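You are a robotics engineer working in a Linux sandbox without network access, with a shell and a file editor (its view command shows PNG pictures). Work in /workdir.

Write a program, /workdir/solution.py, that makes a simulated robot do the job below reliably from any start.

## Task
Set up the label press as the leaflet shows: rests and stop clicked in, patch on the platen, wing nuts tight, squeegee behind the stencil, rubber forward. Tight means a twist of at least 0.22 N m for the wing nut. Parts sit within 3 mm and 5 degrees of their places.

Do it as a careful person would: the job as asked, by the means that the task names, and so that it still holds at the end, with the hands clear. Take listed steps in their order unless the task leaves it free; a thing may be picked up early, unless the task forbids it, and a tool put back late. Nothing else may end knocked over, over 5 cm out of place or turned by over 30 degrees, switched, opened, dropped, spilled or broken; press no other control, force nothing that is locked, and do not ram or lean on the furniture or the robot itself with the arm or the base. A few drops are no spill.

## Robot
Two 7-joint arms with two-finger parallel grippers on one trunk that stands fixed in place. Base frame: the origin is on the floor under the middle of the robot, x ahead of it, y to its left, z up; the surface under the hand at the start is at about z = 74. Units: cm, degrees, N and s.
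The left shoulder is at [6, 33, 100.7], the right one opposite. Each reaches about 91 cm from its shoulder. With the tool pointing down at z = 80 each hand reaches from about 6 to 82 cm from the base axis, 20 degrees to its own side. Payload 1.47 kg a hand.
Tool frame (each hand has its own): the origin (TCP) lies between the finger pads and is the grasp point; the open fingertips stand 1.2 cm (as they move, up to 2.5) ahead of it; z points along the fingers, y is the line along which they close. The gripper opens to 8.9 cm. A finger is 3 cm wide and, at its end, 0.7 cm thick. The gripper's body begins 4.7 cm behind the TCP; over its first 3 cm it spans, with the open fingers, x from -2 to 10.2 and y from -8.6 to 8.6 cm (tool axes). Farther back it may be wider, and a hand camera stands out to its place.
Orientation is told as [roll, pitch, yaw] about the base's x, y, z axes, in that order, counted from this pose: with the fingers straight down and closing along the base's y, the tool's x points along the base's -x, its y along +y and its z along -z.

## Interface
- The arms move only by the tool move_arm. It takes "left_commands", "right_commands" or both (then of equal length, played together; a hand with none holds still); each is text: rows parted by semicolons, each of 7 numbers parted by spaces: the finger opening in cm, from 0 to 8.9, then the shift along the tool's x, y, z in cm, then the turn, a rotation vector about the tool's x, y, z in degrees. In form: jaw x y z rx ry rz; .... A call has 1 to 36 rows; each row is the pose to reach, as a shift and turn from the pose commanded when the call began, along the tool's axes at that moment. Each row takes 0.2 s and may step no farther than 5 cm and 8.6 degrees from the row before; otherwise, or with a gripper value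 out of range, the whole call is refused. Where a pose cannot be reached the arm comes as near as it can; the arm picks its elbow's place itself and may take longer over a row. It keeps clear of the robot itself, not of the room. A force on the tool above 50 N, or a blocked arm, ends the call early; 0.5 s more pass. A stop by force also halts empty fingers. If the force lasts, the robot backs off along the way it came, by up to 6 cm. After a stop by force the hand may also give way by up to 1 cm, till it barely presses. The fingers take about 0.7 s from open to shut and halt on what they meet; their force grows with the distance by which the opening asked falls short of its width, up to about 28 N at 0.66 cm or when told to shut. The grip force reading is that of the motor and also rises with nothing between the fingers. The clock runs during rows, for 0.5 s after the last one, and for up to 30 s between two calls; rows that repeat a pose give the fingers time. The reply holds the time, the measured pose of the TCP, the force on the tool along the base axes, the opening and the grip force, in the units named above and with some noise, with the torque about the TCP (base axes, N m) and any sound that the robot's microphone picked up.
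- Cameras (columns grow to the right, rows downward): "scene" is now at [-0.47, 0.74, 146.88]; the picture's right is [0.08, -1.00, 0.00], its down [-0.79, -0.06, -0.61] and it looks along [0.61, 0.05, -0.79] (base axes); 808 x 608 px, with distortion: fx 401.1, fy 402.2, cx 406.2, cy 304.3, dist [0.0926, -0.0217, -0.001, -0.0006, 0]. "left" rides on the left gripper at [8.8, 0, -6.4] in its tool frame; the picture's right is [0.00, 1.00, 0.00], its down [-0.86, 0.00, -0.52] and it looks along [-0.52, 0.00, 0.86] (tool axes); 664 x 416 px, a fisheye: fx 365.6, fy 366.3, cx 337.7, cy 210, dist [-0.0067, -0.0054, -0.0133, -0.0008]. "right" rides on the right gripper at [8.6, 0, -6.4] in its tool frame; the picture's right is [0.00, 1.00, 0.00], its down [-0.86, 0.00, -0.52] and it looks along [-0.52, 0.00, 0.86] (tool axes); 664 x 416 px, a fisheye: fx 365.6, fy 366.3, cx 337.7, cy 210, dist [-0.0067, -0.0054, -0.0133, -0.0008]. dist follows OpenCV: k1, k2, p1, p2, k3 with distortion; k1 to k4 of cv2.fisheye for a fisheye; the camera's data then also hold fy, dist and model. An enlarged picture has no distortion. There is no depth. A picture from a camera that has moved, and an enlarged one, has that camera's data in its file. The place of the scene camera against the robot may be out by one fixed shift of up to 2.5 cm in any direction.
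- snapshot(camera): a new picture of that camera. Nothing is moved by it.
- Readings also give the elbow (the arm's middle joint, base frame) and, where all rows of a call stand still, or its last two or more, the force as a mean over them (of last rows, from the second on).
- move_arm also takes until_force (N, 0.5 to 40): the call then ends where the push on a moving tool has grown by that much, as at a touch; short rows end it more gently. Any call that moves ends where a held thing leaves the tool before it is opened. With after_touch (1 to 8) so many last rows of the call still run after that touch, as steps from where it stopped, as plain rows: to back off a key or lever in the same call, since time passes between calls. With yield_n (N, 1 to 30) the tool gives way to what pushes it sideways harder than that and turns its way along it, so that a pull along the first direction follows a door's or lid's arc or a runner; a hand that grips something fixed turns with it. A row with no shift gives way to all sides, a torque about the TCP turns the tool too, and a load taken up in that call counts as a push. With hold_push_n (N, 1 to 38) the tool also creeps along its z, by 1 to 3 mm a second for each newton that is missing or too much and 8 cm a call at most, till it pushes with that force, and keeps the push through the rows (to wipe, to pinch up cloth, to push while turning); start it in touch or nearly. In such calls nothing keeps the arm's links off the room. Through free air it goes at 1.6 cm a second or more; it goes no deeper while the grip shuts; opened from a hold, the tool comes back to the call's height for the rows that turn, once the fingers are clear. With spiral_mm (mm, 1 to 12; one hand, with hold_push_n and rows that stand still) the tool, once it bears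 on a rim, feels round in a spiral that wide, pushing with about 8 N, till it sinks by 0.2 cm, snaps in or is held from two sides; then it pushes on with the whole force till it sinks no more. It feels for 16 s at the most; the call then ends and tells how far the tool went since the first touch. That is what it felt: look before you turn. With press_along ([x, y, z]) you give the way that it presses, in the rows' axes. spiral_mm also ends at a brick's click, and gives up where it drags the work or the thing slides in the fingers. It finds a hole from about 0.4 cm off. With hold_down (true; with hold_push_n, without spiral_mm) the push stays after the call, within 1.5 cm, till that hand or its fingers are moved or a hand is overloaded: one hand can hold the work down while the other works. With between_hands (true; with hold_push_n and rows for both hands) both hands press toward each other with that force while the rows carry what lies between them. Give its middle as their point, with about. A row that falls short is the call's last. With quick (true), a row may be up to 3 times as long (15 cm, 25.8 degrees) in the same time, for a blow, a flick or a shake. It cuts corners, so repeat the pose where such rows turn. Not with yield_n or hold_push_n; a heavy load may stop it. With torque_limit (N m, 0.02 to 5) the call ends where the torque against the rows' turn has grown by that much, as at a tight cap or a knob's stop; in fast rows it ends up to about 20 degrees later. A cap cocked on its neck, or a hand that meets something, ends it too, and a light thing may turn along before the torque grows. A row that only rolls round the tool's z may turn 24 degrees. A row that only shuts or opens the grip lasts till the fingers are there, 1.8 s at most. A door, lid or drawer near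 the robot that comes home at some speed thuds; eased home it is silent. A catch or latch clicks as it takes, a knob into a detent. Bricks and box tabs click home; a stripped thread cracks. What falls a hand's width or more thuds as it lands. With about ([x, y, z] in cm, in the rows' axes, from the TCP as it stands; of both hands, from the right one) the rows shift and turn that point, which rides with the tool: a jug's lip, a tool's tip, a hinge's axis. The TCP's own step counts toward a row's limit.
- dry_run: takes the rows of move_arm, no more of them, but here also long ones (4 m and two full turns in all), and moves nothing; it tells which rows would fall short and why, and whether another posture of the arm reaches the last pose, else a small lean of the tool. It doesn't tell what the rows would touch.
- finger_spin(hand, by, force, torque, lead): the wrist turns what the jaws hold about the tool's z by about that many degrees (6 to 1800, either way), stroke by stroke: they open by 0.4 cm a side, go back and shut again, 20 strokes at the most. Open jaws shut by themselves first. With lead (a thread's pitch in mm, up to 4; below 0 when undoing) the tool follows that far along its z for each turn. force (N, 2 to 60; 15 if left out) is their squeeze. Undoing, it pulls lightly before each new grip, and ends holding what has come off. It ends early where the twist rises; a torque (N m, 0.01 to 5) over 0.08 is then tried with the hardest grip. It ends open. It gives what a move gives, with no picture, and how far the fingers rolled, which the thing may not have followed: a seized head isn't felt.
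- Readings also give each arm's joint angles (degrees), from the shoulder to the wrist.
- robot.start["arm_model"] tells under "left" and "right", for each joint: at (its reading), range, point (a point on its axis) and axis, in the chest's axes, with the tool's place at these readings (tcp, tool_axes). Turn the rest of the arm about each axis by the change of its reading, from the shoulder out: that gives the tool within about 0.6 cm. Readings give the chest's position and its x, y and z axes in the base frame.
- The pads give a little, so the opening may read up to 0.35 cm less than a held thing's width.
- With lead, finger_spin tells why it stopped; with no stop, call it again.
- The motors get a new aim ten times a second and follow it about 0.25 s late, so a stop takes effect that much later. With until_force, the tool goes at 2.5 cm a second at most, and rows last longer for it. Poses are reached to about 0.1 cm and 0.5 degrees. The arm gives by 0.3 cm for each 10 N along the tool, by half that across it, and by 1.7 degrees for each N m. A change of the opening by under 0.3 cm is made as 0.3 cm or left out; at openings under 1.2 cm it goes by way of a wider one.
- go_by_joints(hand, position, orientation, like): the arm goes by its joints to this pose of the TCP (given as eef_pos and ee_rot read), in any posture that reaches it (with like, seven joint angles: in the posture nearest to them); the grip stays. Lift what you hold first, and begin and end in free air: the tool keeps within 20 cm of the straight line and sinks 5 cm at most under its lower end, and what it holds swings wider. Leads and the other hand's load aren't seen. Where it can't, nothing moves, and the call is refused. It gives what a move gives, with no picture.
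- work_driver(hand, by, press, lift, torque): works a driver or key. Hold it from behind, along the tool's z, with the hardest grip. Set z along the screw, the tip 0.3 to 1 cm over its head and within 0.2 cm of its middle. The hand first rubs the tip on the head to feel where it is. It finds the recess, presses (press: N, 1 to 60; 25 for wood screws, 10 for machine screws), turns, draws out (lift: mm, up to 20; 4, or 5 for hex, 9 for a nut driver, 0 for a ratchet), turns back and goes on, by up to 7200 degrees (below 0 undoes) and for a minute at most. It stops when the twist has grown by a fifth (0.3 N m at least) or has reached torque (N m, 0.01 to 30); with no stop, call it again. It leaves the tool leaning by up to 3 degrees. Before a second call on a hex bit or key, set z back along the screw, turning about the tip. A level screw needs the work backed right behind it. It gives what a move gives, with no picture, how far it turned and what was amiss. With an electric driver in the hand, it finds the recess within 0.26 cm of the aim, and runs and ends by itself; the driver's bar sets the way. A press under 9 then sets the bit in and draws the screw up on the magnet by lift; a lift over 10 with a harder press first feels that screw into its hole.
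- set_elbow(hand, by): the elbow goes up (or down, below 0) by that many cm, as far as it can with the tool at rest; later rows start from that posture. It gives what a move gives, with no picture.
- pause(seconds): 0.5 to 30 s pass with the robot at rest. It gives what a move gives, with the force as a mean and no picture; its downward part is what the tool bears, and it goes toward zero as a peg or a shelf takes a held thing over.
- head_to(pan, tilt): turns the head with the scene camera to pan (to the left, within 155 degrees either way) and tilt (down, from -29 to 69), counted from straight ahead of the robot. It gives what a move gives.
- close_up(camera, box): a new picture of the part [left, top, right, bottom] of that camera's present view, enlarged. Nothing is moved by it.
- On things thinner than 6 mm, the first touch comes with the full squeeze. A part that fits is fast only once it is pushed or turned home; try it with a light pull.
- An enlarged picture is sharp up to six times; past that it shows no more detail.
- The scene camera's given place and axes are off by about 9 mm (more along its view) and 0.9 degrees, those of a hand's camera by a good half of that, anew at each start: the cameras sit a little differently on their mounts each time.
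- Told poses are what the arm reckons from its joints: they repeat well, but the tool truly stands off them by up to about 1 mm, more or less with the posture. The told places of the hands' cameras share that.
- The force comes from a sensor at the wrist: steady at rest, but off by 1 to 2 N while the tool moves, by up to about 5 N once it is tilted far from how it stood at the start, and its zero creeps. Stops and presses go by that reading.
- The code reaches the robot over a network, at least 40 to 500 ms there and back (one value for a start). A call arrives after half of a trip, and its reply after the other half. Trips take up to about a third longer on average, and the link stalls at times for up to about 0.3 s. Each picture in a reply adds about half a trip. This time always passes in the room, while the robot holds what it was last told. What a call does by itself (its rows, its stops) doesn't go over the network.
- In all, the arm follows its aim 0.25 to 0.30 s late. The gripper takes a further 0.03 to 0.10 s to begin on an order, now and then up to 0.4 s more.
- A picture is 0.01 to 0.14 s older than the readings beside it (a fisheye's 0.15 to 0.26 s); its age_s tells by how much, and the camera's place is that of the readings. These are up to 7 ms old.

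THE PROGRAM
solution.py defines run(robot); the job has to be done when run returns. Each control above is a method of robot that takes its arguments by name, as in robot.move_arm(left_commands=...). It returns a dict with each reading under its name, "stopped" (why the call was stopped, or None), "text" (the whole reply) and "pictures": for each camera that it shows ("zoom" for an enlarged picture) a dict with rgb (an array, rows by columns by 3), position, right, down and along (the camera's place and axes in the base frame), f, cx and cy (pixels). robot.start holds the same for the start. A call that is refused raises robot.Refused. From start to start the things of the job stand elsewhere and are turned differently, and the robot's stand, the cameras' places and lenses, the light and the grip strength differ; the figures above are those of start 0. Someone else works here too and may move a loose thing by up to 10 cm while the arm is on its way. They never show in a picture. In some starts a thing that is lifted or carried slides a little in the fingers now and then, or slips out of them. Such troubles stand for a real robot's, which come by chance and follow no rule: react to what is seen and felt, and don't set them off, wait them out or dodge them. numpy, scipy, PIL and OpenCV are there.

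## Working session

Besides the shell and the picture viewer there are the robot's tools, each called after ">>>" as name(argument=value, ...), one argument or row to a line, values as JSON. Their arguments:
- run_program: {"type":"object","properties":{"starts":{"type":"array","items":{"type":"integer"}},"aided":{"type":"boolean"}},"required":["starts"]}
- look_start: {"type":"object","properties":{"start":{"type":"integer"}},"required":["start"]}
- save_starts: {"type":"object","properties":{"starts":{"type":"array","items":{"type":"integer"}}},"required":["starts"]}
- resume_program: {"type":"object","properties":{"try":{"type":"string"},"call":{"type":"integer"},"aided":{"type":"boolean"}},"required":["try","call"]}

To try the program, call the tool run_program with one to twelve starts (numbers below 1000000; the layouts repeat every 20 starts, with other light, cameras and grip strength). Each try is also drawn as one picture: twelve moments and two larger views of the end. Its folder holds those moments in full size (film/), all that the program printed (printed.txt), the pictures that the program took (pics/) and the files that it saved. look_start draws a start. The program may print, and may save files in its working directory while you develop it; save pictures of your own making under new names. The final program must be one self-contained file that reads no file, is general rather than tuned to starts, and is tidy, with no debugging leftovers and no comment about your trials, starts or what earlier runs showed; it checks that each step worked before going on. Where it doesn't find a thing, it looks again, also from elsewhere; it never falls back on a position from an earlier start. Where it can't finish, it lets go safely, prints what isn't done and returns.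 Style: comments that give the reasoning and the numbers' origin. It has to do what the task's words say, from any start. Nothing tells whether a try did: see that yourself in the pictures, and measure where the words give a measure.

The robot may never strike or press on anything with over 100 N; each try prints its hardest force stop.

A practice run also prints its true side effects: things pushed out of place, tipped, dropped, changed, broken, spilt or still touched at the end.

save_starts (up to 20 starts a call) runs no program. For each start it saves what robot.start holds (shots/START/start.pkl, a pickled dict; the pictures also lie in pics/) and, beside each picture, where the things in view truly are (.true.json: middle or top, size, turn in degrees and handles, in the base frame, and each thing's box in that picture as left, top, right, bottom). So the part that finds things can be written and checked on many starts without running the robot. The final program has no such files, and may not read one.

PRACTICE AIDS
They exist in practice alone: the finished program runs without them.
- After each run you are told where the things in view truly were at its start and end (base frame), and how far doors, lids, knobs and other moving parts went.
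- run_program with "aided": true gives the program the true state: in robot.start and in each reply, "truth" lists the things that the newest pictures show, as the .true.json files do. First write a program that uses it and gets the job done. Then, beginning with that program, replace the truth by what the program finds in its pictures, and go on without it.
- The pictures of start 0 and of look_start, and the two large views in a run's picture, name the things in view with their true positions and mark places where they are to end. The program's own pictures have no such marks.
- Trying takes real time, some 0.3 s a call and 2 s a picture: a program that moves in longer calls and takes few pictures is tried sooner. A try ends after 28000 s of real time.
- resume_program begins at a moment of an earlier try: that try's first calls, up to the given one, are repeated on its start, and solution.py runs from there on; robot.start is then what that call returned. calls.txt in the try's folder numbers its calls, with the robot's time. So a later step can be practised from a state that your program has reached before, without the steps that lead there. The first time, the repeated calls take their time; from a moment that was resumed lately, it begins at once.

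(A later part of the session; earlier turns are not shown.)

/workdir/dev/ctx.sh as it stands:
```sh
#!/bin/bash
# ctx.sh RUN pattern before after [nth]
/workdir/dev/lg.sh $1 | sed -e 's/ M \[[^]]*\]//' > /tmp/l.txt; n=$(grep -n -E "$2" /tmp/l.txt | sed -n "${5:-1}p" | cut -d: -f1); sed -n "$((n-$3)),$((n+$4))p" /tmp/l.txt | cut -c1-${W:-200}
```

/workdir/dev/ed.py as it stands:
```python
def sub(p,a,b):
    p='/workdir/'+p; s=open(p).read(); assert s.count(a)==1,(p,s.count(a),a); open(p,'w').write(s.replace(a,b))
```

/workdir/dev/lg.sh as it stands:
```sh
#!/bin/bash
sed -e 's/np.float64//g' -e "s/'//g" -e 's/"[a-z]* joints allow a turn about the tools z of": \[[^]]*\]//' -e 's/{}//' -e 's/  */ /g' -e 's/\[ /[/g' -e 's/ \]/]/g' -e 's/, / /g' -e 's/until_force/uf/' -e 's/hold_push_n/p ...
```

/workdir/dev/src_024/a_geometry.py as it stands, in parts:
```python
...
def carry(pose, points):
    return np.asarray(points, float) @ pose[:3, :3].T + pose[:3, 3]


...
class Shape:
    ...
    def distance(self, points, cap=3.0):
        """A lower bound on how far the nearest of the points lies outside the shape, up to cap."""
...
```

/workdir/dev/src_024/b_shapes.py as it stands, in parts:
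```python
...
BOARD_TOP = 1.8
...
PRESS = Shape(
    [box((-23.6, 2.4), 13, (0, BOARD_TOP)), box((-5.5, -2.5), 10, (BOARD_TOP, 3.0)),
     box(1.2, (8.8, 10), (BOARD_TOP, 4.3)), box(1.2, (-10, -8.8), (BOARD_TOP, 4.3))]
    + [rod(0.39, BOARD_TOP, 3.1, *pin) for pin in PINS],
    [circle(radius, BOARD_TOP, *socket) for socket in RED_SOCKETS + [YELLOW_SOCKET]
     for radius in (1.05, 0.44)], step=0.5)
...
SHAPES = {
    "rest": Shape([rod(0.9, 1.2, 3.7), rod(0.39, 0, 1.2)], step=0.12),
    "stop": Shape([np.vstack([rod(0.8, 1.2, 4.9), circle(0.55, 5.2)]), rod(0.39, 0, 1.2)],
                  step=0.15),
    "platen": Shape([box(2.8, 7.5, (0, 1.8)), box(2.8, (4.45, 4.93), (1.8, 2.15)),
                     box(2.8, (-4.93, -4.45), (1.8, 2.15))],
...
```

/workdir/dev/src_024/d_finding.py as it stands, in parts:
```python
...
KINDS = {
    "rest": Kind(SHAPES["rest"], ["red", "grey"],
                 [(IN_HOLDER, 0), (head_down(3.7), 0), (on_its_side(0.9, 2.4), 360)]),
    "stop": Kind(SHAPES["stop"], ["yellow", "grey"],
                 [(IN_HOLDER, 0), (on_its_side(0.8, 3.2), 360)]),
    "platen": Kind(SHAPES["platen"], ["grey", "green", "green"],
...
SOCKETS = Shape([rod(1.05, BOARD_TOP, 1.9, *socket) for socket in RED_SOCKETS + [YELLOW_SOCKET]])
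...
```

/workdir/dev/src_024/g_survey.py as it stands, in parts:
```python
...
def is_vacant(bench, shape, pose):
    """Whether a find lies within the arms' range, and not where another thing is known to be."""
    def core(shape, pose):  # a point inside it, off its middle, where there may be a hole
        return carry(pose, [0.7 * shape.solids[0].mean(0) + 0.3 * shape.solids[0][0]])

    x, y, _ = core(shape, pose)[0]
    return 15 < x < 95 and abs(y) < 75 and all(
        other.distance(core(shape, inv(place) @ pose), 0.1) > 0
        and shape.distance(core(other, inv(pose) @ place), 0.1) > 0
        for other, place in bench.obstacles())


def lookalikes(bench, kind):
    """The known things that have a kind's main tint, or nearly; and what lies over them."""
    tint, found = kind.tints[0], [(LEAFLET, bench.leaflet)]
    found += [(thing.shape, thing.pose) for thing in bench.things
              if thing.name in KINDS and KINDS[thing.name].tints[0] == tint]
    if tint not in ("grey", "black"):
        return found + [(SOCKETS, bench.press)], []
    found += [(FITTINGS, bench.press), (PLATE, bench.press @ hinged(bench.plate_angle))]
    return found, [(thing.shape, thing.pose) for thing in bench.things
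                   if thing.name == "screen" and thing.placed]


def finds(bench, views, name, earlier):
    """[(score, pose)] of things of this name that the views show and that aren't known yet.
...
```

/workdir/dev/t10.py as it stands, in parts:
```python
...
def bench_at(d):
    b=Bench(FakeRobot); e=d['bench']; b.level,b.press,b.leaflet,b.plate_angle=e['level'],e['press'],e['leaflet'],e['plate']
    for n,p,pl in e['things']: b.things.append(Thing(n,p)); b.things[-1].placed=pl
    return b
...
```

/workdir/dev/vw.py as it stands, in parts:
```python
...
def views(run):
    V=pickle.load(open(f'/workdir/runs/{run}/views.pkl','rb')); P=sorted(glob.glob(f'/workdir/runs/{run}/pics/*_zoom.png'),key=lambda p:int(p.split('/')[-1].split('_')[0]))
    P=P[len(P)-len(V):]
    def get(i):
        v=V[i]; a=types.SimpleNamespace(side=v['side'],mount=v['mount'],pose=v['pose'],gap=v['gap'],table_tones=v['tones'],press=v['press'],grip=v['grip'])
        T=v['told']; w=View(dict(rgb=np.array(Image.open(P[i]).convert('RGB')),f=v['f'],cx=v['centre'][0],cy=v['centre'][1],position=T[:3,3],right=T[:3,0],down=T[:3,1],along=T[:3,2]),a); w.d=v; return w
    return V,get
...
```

View /tmp/m0.png

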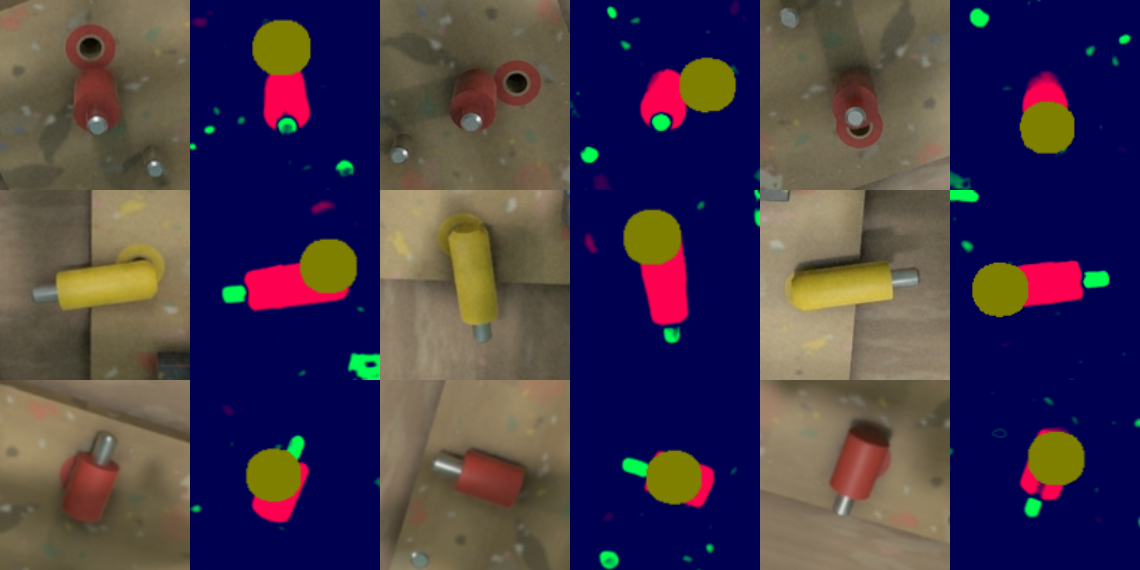

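```bash
cd /workdir; python - <<'E'
import sys; sys.path.insert(0,'dev')
from ed import sub
G='src/g_survey.py'
sub(G,'''    if tint not in ("grey", "black"):
        return found + [(SOCKETS, bench.press)], []
''','''    if tint not in ("grey", "black"):  # a socket's ring is much like a nut, but not like a peg
        return found + ([(SOCKETS, bench.press)] if kind is KINDS["nut"] else []), []
''')
sub(G,'''    """Whether a find lies within the arms' range, and not where another thing is known to be."""
''','''    """Whether a find lies within the arms' range, and not where another thing is known to be. Its
    foot may reach into the press's board only at a socket."""
''')
sub(G,'''    x, y, _ = core(shape, pose)[0]
''','''    foot = carry(inv(bench.press), [pose[:3, 3]])
    if PRESS.distance(foot) < -0.5 and SOCKETS.distance(foot * (1, 1, 0) + (0, 0, BOARD_TOP)) > 0.1:
        return False
    x, y, _ = core(shape, pose)[0]
''')
E
cd dev; cat > t18.py <<'E'
from t10 import *
from multiprocessing import Pool
C=[('024_start602','rest',(280,284,288)),('024_start611','stop',(229,233,237)),('024_start619','rest',(178,182,187)),('024_start602','rest',(297,302,306,313,318,322)),('024_start611','stop',(242,247,251,258,263,267)),('024_start619','rest',(193,198,202,209,214,218)),
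 ('024_start602','stop',(297,302,306,313,318,322)),('024_start619','stop',(193,198,202,209,214,218))]
for run in ('024_start604','024_start615','023_start500','023_start517'):
    V,get=views(run); ns=[v['n'] for v in V[:14]]; C+=[(run,'rest',ns[6:9]),(run,'stop',ns[11:14]),(run,'rest',ns[:6])]
def one(c):
    run,name,ns=c; V,get=views(run); W=[get(i) for i,v in enumerate(V) if v['n'] in ns]
    d=W[-1].d if ns[-1]>150 else V[16]; b=bench_at(d); b.mishaps=[0]
    for w in W:
        e=[v for v in V if v['side']==w.d['side']][-1]; w.arm.mount,w.arm.table_tones=e['mount'],e['tones']
    if ns[-1]>150: b.things=[t for t in b.things if t.placed or t.name!=name or t.pose[2,3]>74.5 and norm(t.middle-carry(b.press,(-15,0,0)))>20]
    F=sorted(finds(b,W,name,[]),key=lambda f:-f[0])[:3]
    return f"{run[-3:]} {name} {len(W)} "+' | '.join(f"{s:.2f} {carry(inv(b.press)@T,SHAPES[name].middle).round(1)} up{T[2,2]:.1f}" for s,T in F)
print('\n'.join(Pool(2).map(one,C)))
E
timeout 570 python t18.py
```

```text
602 rest 3 0.58 [-19.1  -7.5   3.7] up-1.0 | 0.56 [-19.1  -7.5   3.5] up-1.0 | 0.56 [-19.1  -7.5   3.5] up-1.0
611 stop 3 0.70 [ -9.  -12.8   2.6] up0.0 | 0.67 [ -9.  -12.8   2.6] up0.0 | 0.67 [ -9.  -12.8   2.6] up0.0
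619 rest 3 0.71 [-21.3  -6.7   2.7] up0.0 | 0.68 [-21.3  -6.7   2.6] up0.0 | 0.57 [-20.1  -6.7   2.7] up0.0
602 rest 6 0.53 [-19.   -7.5   3.7] up-1.0 | 0.50 [-19.1  -7.5   3.6] up-1.0 | 0.40 [-26.6 -64.9   0.7] up-0.4
611 stop 6 0.61 [ -9.  -12.8   2.6] up0.0 | 0.61 [ -9.  -12.8   2.6] up0.0 | 0.57 [ -9.  -12.8   2.7] up0.0
619 rest 6 0.72 [-21.3  -6.7   2.7] up0.0 | 0.63 [-21.3  -6.8   2.2] up-0.0 | 0.63 [-21.3  -6.8   2.2] up-0.0
602 stop 6 0.45 [-26.2 -57.1   0.8] up0.0 | 0.44 [-33.2 -49.3   0.8] up0.0 | 0.41 [-33.6 -49.6  -0.9] up-0.3
619 stop 6 0.41 [-26.2 -58.1  -0.7] up-0.3 | 0.41 [-26.4 -58.9  -1.9] up0.3 | 0.41 [-26.1 -56.7   0.8] up0.0
604 rest 3 
604 stop 3 0.34 [-6.3  5.5  2.6] up0.0 | 0.08 [-5.9  5.6  2.2] up-0.2
604 rest 6 
615 rest 3 
615 stop 3 0.35 [-6.4  6.2  2.6] up0.0 | 0.08 [-6.3  5.4  1.2] up0.2
615 rest 6 0.41 [-26.6 -65.1   0.1] up-0.4 | 0.41 [-26.6 -64.9   0.2] up-0.4 | 0.39 [-27.  -65.    0.9] up0.0
500 rest 3 
500 stop 3 0.35 [-6.3  5.6  2.6] up0.0 | 0.06 [-5.9  5.6  2.2] up-0.3
500 rest 6 
517 rest 3 
517 stop 3 0.09 [-6.2  5.4  2.1] up-0.5 | 0.08 [-6.   5.7  2.6] up0.0
517 rest 6 
```

```bash
cd /workdir; W=170 dev/ctx.sh 024_start604 "REFUSED" 6 3; echo; W=170 dev/ctx.sh 024_start615 "no hand has" 7 1 | grep -v "go_b"; dev/lg.sh 024_start615 | grep -v '^ #' | awk '/forced drop/{p=1} /STEP click in the stop/{p=0} p' | cut -c1-150;  W=200 dev/ctx.sh 024_start615 "doesnt sit" 8 1
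```

```text
 #326 567s r 2 jaw [4.400] [-17.2 -37.88 3.77] [0.2 0.1 109.0] F [0 0.3 -0.3] gap 5.2
 #328 picture r
 #329 570s r 6 jaw [4.400] [-17.2 -37.88 5.24] [0.1 0.1 108.9] F [-0.1 0.5 -0.7] gap 5.2
 #330 572s r 5 jaw [4.400] [-17.14 -37.87 9.81] [0.1 0.1 108.9] F [0.1 0.7 -0.7] gap 5.2
 inhand (0.88 -0.15 -0.08 0.06)
 #331 574s r 20 jaw [4.400] [-12.69 -27.69 10.75] [0.2 -0.1 158.6] F [0 0.6 -0.6] gap 4.39 STOP row 9 the held thing left the tool; the commanded pose is now the measured
 #332 REFUSED move_arm row 1 steps farther than a row can; nothing moved
 #333 576s r 2 jaw [8.900] [-12.69 -27.68 10.77] [0.2 -0.1 158.7] F [0.1 0.6 -0.5] gap 8.88
 #334 580s r 20 jaw [8.900] [-14.22 -27.32 14.52] [-4.6 2.0 -81.3] F [0.1 0.8 -0.4] gap 8.88
 #335 583s r 10 jaw [8.900] [-15.24 -26.86 16.63] [0.2 7.9 -17.6] F [0.5 0.7 -0.8] gap 8.88

 #166 339s r 15 jaw [8.900] [-12.6 -10.17 17.31] [-0.2 8.3 -78.8] F [-0.1 -0.7 -0.3] gap 8.88
 #167 340s r 1 jaw [8.900] [-12.57 -10.15 17.32] [-0.3 8.3 -78.8] F [-0.1 -0.5 -0.3] gap 8.88
 #169 picture r
 #170 346s r 16 jaw [8.900] [-10.86 -11.29 17.32] [-0.3 7.9 -169.0] F [0.5 0 0.2] gap 8.88
 #171 347s r 1 jaw [8.900] [-10.89 -11.26 17.31] [-0.3 7.9 -168.9] F [0.6 -0.2 0.3] gap 8.88
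 #173 picture r
 finds rest [(0.72 -3.6 -19.9 0.9 side) (0.67 -3.6 -19.8 0.9 side) (0.6 -3.6 -21.0 0.9 side) (0.56 -3.6 -21.0 0.9 side)] vs truth [0.08 -0.06 0.04] tilt 90
TROUBLE no hand has the reach and the room for it
 #174 364s r 20 jaw [8.900] [-6.35 -17.44 15.23] [-3.0 2.9 -48.1] F [0.2 0.2 -0.1] gap 8.88
TROUBLE forced drop
 finds rest [(0.72 -3.6 -19.9 0.9 side) (0.67 -3.6 -19.8 0.9 side) (0.6 -3.6 -21.0 0.9 side) (0.56 -3.6 -21.0 0.9 side)] vs truth [0.08 -0.06 0.04] ti
TROUBLE no hand has the reach and the room for it
 finds rest [(0.69 -3.6 -19.9 0.9 side) (0.65 -3.6 -19.8 0.9 side) (0.55 -3.6 -21.0 0.9 side) (0.51 -3.6 -21.0 0.9 side)] vs truth [0.07 -0.05 0.04] t
TROUBLE no hand has the reach and the room for it
 finds rest [(0.68 -3.7 -19.8 0.9 side) (0.64 -3.7 -19.8 0.9 side) (0.55 -3.6 -21.0 0.9 side) (0.51 -3.6 -21.0 0.9 side)] vs truth [0.05 -0.05 0.04] t
 finds rest [(0.76 -4.9 -19.8 0.9 side) (0.72 -4.9 -19.8 0.9 side) (0.61 -4.9 -21.0 0.9 side) (0.57 -4.9 -21.0 0.9 side)] vs truth [0.09 -0.03 0.04] t
PICK rest right cost 0 width 3.7 [-4.91 -19.84 0.86]
 confirm rest [0. -0.01 -0.02 -0.17 0. 0.] vs truth [0.09 -0.01 0.04] tilt 90 score 0.69
 inhand (0.89 0.02 -0.09 -0.07)
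 watch rest fits [0.89 0.89 0.55 0.35 0.36] first (-0.19 0.03 0.13) vs truth [0.03 -0.02 0.08] tilt 90
 lower left 0.01
 finds rest [(0.72 -8.8 -19.6 0.9 side) (0.69 -8.8 -19.6 0.8 side) (0.54 -9.7 -20.4 0.8 side)] vs truth [0.07 0.01 0.04] tilt 90
PICK rest left cost 0 width 1.8 [-8.83 -19.6 0.86]
 confirm rest [0. -0.04 0.05 -0.85 0. 0.] vs truth [0.03 -0.02 0.04] tilt 90 score 0.72
 inhand (0.75 -0.15 0.06 0.2)
 watch rest fits [0.85 0.85 0.4 0.35 0.35] first (-0.05 0 0.09) vs truth [0.09 0.03 0.1] tilt 0
 press [0.06 -0.03 0. 0. 0. 0.01] abs [54.59 5.03 74.]
 lower left 0.09
CHECK rest 1 score 0.73 share 0.76 miss [0.16 -0.17 0. 0.] fit vs truth [0.11 -0.16 -0.05] tilt 0 goal vs truth [-0.05 0.01 -0.05] tilt 0
 #652 1303s l 2 jaw [3.800] [-30.2 7.99 8.55] [-0.2 0 82.6] F [-0.5 1.1 0.2] gap 3.8
 #653 1304s l 4 jaw [3.800] [-30.19 7.95 5.51] [-0.2 0 82.6] F [-0.3 0.9 -0.3] gap 3.8
 #654 1306s l 1 jaw [3.800] [-30.03 7.96 5.5] [0.3 0 82.6] F [-0.2 1.2 -0.4] gap 3.8
 #655 1307s l 1 jaw [3.800] [-30.2 7.97 5.61] [-0.2 0 82.0] F [-0.3 1.3 -0.2] gap 3.8
 #656 1308s l 1 jaw [3.800] [-30.03 7.96 5.56] [0.3 0.1 82.6] F [-0.1 1.0 0] gap 3.8
 #657 1311s l 10 jaw [3.800] {uf: 4} [-30.1 7.98 2.56] [0.3 0 82.5] F [0.2 1.3 -0.1] gap 3.8
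 #658 1312s l 2 jaw [1.600] [-30.1 7.98 2.58] [0.3 -0.1 82.5] F [0 0.8 0.6] gap 2.39
 #660 picture l
TROUBLE the bar doesnt sit in the fingers as it should [(0.31 -0.1 0.02 0.03)]
 #661 1316s l 2 jaw [2.990] [-30.11 7.99 2.58] [0.3 -0.1 82.5] F [-0.2 1.2 -0.3] gap 2.96
```

```bash
cd /workdir; ls; ls src dev; wc -l src/*.py; cat dev/build.sh
```

```text
dev
pics
runs
shots
solution.py
src
start0
dev:
ba.py
ba2.py
base0.py
build.sh
core1.py
ctx.sh
dims.py
e1.py
e2.py
e3.py
e4.py
ed.py
h.py
hooks.py
lab.py
lg.sh
maps.py
met.py
mkres.py
mont.py
prep.py
src_017
src_018
src_021
src_024
state.py
t1.py
t10.py
t11.py
t12.py
t13.py
t14.py
t15.py
t16.py
t17.py
t18.py
t2.py
t3.py
t4.py
t5.py
t6.py
t7.py
t8.py
t9.py
vw.py
x1.py
x2.py
x3.py
x4.py
x5.py
x6.py
x7.py
x8.py
x9.py

src:
a_geometry.py
b_shapes.py
c_vision.py
d_finding.py
e_arm.py
f_bench.py
g_survey.py
h_plan.py
i_handling.py
j_steps.py
k_run.py
  163 src/a_geometry.py
   89 src/b_shapes.py
  166 src/c_vision.py
  234 src/d_finding.py
  177 src/e_arm.py
  134 src/f_bench.py
  210 src/g_survey.py
  207 src/h_plan.py
  303 src/i_handling.py
  254 src/j_steps.py
   59 src/k_run.py
 1996 total
#!/bin/bash
# build.sh            -> final solution;  build.sh dev [extra.py] -> with logging hooks
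cd /workdir
if [ "$1" = dev ]; then cat src/*.py $2 $3 dev/hooks.py > solution.py; else cat src/*.py > solution.py; fi
python -m pyflakes solution.py 2>/dev/null | head; python -c "import solution" && wc -l solution.py
```

```bash
cd /workdir; cat src/f_bench.py src/g_survey.py
```

```text
# ---------------------------------------------------------------------------------------------
# The bench: what stands where, and how the hands get round it
# ---------------------------------------------------------------------------------------------

class Thing:
    def __init__(self, name, pose):
        self.name, self.shape, self.pose = name, SHAPES[name], pose
        self.placed = False

    @property
    def middle(self):
        return carry(self.pose, self.shape.middle)


class Bench:
    def __init__(self, robot):
        self.arms = [Arm(robot, "right"), Arm(robot, "left")]
        self.level = 74.0  # the table's height as the task gives it, until it is measured
        self.press = self.leaflet = None
        self.plate_angle = 70.0  # as the leaflet's first picture has it, until it is measured
        self.things = []
        self.errand = self.arms[0], self.arms[0].pose  # the arm last sent somewhere, and where to
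        self.mishaps = []  # the errands on which the present step has failed so far

    def listen(self):
        for arm in self.arms:
            arm.sounds = ""

    def heard(self, sound):
        """Whether the microphone has picked this up since listening began."""
        return any(sound in arm.sounds for arm in self.arms)

    def obstacles(self, but=None):
        """(shape, pose) of all that is known to stand on the table."""
        held = [arm.load for arm in self.arms]
        found = [(thing.shape, thing.pose) for thing in self.things if thing not in [but, *held]]
        if self.press is not None:
            found += [(PRESS, self.press), (PLATE, self.press @ hinged(self.plate_angle))]
        return found + ([] if self.leaflet is None else [(LEAFLET, self.leaflet)])

    def room(self, shape, pose, but=None, cap=3.0):
        """How much room a shape at this pose has, up to cap."""
        cap = min(cap, lowest(shape, pose) - self.level)
        for other in self.obstacles(but):
            cap = room_between(shape, pose, *other, cap)
        return cap

    @staticmethod
    def bodies(arm, pose):
        """The shapes that go with the tool at this pose: the hand and what it holds."""
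        hand = [(hand_shape(round(arm.gap, 1)), pose)]
        return hand + ([(arm.load.shape, pose @ arm.grip)] if arm.load else [])

    def tool_room(self, arm, pose):
        return min(self.room(*body) for body in self.bodies(arm, pose))

    def route(self, arm, goal):
        """Two runs of poses that lead to the goal: up and across with 2 cm of room, and down.

        The lowest way is taken, so that what slips out falls least; 4.5 cm clears any loose part
        that someone has moved. Failing that, the hand also draws back toward the shoulder, which
        lets it rise higher and keeps it off the leaflet.
        """
        def aloft(pose, height, retreat):
            rise = self.level + height - min(lowest(*body) for body in self.bodies(arm, pose))
            back = retreat * unit((arm.shoulder - pose[:3, 3])[:2])
            return shift(*back, max(rise, 0)) @ pose

        def is_clear(poses, needed):
            return all(self.tool_room(arm, pose) >= needed for pose in poses)

        leaving, arriving = [min(self.tool_room(arm, pose), 2.0) - 0.3 for pose in (arm.pose, goal)]
        for retreats in ((0, 0), (0, 8), (8, 0), (8, 8), (18, 18)):
            for height in (4.5, 8, 12, 17):
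                start, end = aloft(arm.pose, height, retreats[0]), aloft(goal, height, retreats[1])
                across = is_clear([start, end], 2.0) and arm.sweep(start, end)
                if (across and is_clear(across, 2.0)
                        and is_clear(between(arm.pose, start, 1.5), leaving)
                        and is_clear(between(end, goal, 1.5), arriving)):
                    return between(arm.pose, start) + across[1:]
        raise Trouble(f"the {arm.side} hand has no clear way to {goal[:3, 3].round()}")

    def travel(self, arm, goal):
        """Brings a hand to the goal, after getting the other one out of the way."""
        for other in self.arms:
            if other is not arm:
                self.park(other)
        self.errand = arm, goal
        self.go(arm, goal)

    def go(self, arm, goal):
        stopped = arm.play(self.route(arm, goal))
        if not stopped:
            arm.resume_posture()
            stopped = arm.move(goal)
        if stopped or rows_needed(arm.pose, goal, 1.0) > 1:
            raise Trouble(f"the {arm.side} hand did not get to {goal[:3, 3].round()}: {stopped}")

    def berth(self, arm):
        """Beside its shoulder, 26 cm over the table, a hand is clear of the work and the other."""
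        return arm.upright((28, -42 * arm.sign, self.level + 26), 25)

    def park(self, arm):
        if rows_needed(arm.pose, self.berth(arm)) > 1:
            self.go(arm, self.berth(arm))

    def lookouts(self, arm, point, distance, twists):
        """Poses that the arm reaches, with room, and from which its camera sees the point."""
        back = inv(self.leaflet)
        for twist in twists:
            for pitch in (8, -8, -22):
                pose = arm.aimed(point, distance, twist, pitch)
                if (not LEAFLET.hides(carry(back @ pose, EYE), carry(back, [point]), 0.5)[0]
                        and self.room(hand_shape(OPEN), pose) >= 3
                        and arm.posture(pose) is not None):
                    yield pose
                    break

    def look_from(self, arm, pose, half=220):
        if arm.jaw < OPEN:
            arm.set_jaw(OPEN)
        self.travel(arm, pose)
        return arm.look(half)

    def nearer(self, point):
        return min(self.arms, key=lambda arm: norm(arm.shoulder - point))

    def inspect(self, point, distance, count=2, arm=None):
        """Pictures of a point from different sides, taken by the nearer arm unless one is given."""
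        arm = arm or self.nearer(point)
        poses = self.lookouts(arm, point, distance, (25, 115, 205, 295, 70, 335))
        return [self.look_from(arm, pose) for pose in itertools.islice(poses, count)]


# ---------------------------------------------------------------------------------------------
# Taking stock of the table
# ---------------------------------------------------------------------------------------------

STOCK = {"rest": 2, "stop": 1, "platen": 1, "patch": 1, "spacer": 2, "screen": 1, "bar": 1,
         "nut": 2, "squeegee": 1}

# Places (x, outward y, twist) 32 cm over the table, above the leaflet's top. From the first three
# each hand sees its half of what the arms can reach; the others are for looking again.
OVERVIEW = [(40, 6, 50), (40, 32, 15), (58, 28, 15)]
SECOND_LOOK = [(58, 8, 70), (45, 42, 300), (55, 25, 120), (42, 15, 190)]

# Scores, of at most 1. A thing's fine edges blur with distance, so a find from the overview needs
# less than one at close range; a thing that is only checked at its known place needs least.
PRESENT, LIKELY, SURE = 0.45, 0.55, 0.65


def overview(bench, places):
    views = []
    for arm in bench.arms:
        for x, y, twist in places:
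            pose = arm.upright((x, -y * arm.sign, bench.level + 32), twist)
            if arm.posture(pose) is not None:
                views.append(bench.look_from(arm, pose, 272))
    return views


def table_tones(views, level):
    """The table's colour: the median over the strip of it that lies before the robot."""
    grid = np.array(list(itertools.product(range(30, 60), range(-45, 45), [level])))
    tones = [sample(np.float32(view.tones), view.pixels(grid[view.clear(grid, [])])[None])[0]
             for view in views]
    return np.median(np.vstack(tones), axis=0)


def find_press(views, level):
    """The press's rough pose, sought within 25 cm of the middle of both arms' reach, or None."""
    middle = np.array([48, 0, level + BOARD_TOP])
    poses = [pose for view in views if view.holds(view.pixels(middle))
             for pose in guesses(view, PRESS_KIND, view.pixels(middle), level, 25)]
    ranked = rank(views, PRESS_KIND, poses, [], 3)
    return ranked[0][1] if ranked and ranked[0][0] > 0.4 else None


def calibrate(bench, arm, views):
    """Finds how the camera sits on the hand, and where the press is, to about half a millimetre.

    Seen from four sides, the press must come out in one place, and the pads must lie where the
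    tool's frame has them; the spreads are the errors that the task gives for the cameras.
    """
    pads, press = pad_outline(round(arm.gap, 1)), bench.press
    for reach in (0.6, 0.1):
        def press_at(unknowns):
            return press @ nudge([*unknowns[6:9], 0, 0, unknowns[9]])

        def sight(view, shape, pose_at, others):
            return view, shape, lambda u: inv(view.camera @ nudge(u[:6])) @ pose_at(u), others

        plate = [(PLATE, press @ hinged(bench.plate_angle))]
        unknowns, share = align([sight(view, PRESS, press_at, plate) for view in views]
                                + [sight(view, pads, lambda _, hand=view.hand: hand, None)
                                   for view in views], [0.6] * 3 + [0.7] * 3 + [1, 1, 1, 2], reach)
        arm.mount, press = arm.mount @ nudge(unknowns[:6]), press_at(unknowns)
    if share < 0.35:
        raise Trouble(f"the press's edges don't fit the {arm.side} hand's pictures")
    arm.press = bench.press = press


def measure_plate(bench, views):
    """The hinge plate's angle: of fits from several first guesses, the one with most edges."""
    def sight(view, guess):
        press = inv(view.camera) @ view.arm.press
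        return view, PLATE, lambda step: press @ hinged(guess + step[0]), [(PRESS, view.arm.press)]

    def fit(guess):
        (change,), share = align([sight(view, guess) for view in views], [10], 0.3)
        return share, guess + change

    bench.plate_angle = max(fit(guess) for guess in range(0, 100, 12))[1]


def take_stock(bench):
    """Finds the press, the leaflet and every part, and calibrates both hand cameras."""
    views = overview(bench, OVERVIEW)
    for arm in bench.arms:
        arm.table_tones = table_tones([view for view in views if view.arm is arm], bench.level)
    bench.press = find_press(views, bench.level)
    if bench.press is None:
        views += overview(bench, SECOND_LOOK)
        bench.press = find_press(views, bench.level)
    if bench.press is None:
        raise Trouble("the press is not to be seen")
    bench.leaflet = find_leaflet(views, bench.press)

    close = []
    for arm in bench.arms[::-1]:
        close += bench.inspect(carry(bench.press, (-14, 0, BOARD_TOP)), 27, 4, arm)
        calibrate(bench, arm, [view for view in views + close if view.arm is arm])
    bench.level = np.mean([arm.press[2, 3] for arm in bench.arms])
    bench.leaflet = find_leaflet(views, bench.press)
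    measure_plate(bench, close)
    enter_finds(bench, views, [*STOCK, "holder"])
    for name in STOCK:
        complete(bench, name)


def missing(bench, name):
    return STOCK.get(name, 1) - sum(thing.name == name for thing in bench.things)


def support(bench, points):
    """The height of the highest broad, level surface under each point."""
    tops = np.full(len(points), bench.level)
    for shape, pose in bench.obstacles():
        local = carry(inv(pose), points)
        for solid in shape.solids if pose[2, 2] > 0.999 and shape is not LEAFLET else []:
            if np.ptp(solid, axis=0)[:2].min() > 2:
                over = ((solid.min(0) < local) & (local < solid.max(0)))[:, :2].all(1)
                tops[over] = np.maximum(tops[over], pose[2, 3] + solid[:, 2].max())
    return tops


def levels_under(bench, view, pixel):
    """The levels of the surfaces that the sight line of this pixel meets, besides the table's."""
    heights = bench.level + np.arange(0, 9, 0.25)
    tops = support(bench, view.ground(np.tile(pixel, (len(heights), 1)), heights[:, None] + 0.5))
    return set(tops[np.abs(tops - heights) <= 0.13]) - {bench.level}


def is_vacant(bench, shape, pose):
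    """Whether a find lies within the arms' range, and not where another thing is known to be. Its
    foot may reach into the press's board only at a socket."""
    def core(shape, pose):  # a point inside it, off its middle, where there may be a hole
        return carry(pose, [0.7 * shape.solids[0].mean(0) + 0.3 * shape.solids[0][0]])

    foot = carry(inv(bench.press), [pose[:3, 3]])
    if PRESS.distance(foot) < -0.5 and SOCKETS.distance(foot * (1, 1, 0) + (0, 0, BOARD_TOP)) > 0.1:
        return False
    x, y, _ = core(shape, pose)[0]
    return 15 < x < 95 and abs(y) < 75 and all(
        other.distance(core(shape, inv(place) @ pose), 0.1) > 0
        and shape.distance(core(other, inv(pose) @ place), 0.1) > 0
        for other, place in bench.obstacles())


def lookalikes(bench, kind):
    """The known things that have a kind's main tint, or nearly; and what lies over them."""
    tint, found = kind.tints[0], [(LEAFLET, bench.leaflet)]
    found += [(thing.shape, thing.pose) for thing in bench.things
              if thing.name in KINDS and KINDS[thing.name].tints[0] == tint]
    if tint not in ("grey", "black"):  # a socket's ring is much like a nut, but not like a peg
        return found + ([(SOCKETS, bench.press)] if kind is KINDS["nut"] else []), []
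    found += [(FITTINGS, bench.press), (PLATE, bench.press @ hinged(bench.plate_angle))]
    return found, [(thing.shape, thing.pose) for thing in bench.things
                   if thing.name == "screen" and thing.placed]


def finds(bench, views, name, earlier):
    """[(score, pose)] of things of this name that the views show and that aren't known yet.

    A thing is sought on the table and at its earlier poses. After a mishap it may also have come
    to lie on other things, or aslant at any height; that fits more freely, and so counts for less.
    """
    def guessed(view, pixel, levels):
        return [(level, pose) for level in levels
                for pose in guesses(view, kind, pixel, level, 1 + kind.shape.radius / 2)
                if is_vacant(bench, kind.shape, pose)]

    def is_borne(level, pose):
        return abs(support(bench, carry(pose, [kind.shape.middle]))[0] - level) < 0.2

    kind, others, heights = KINDS[name], bench.obstacles(), bench.level + np.arange(0.5, 9, 1.5)
    resting, aslant = [thing.pose for thing in earlier if thing.name == name], []
    for view in views:
        view.cover(*lookalikes(bench, kind))
        for pixel in blobs(view, kind, bench.level):
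            resting += [pose for _, pose in guessed(view, pixel, [bench.level])]
            if bench.mishaps:
                raised = guessed(view, pixel, levels_under(bench, view, pixel))
                resting += [pose for level, pose in raised if is_borne(level, pose)]
                aslant += [pose for _, pose in guessed(view, pixel, heights)]
    count = 2 * STOCK.get(name, 1)
    level_fits = rank(views, kind, resting, others, 4 + count)
    free_fits = rank(views, kind, aslant, others, 2 + count, fit_aslant)
    return level_fits + [(score - 0.04, pose) for score, pose in free_fits]


def enter_finds(bench, views, names, least=LIKELY, earlier=()):
    """Enters the missing things of these names, surest first: one spot holds only one thing."""
    found = [(score, name, pose)
             for name in names for score, pose in finds(bench, views, name, earlier)]
    for score, name, pose in sorted(found, key=lambda find: -find[0]):
        if score > least and missing(bench, name) and is_vacant(bench, SHAPES[name], pose):
            bench.things.append(Thing(name, pose))
            if name == "patch" and abs(pose[2, 3] - bench.level - ON_PATCH_REST[2, 3]) < 0.1:
                bench.things = [thing for thing in bench.things if thing.name != "patch rest"]
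                bench.things.append(Thing("patch rest", pose @ inv(ON_PATCH_REST)))


def complete(bench, name):
    """Looks for what is missing of this name: over the whole table, and then from elsewhere."""
    views = []
    for places in (OVERVIEW, SECOND_LOOK):
        if missing(bench, name):
            views += overview(bench, places)
            enter_finds(bench, views, [name])
    if missing(bench, name):
        raise Trouble(f"a {name} is not to be seen")
```

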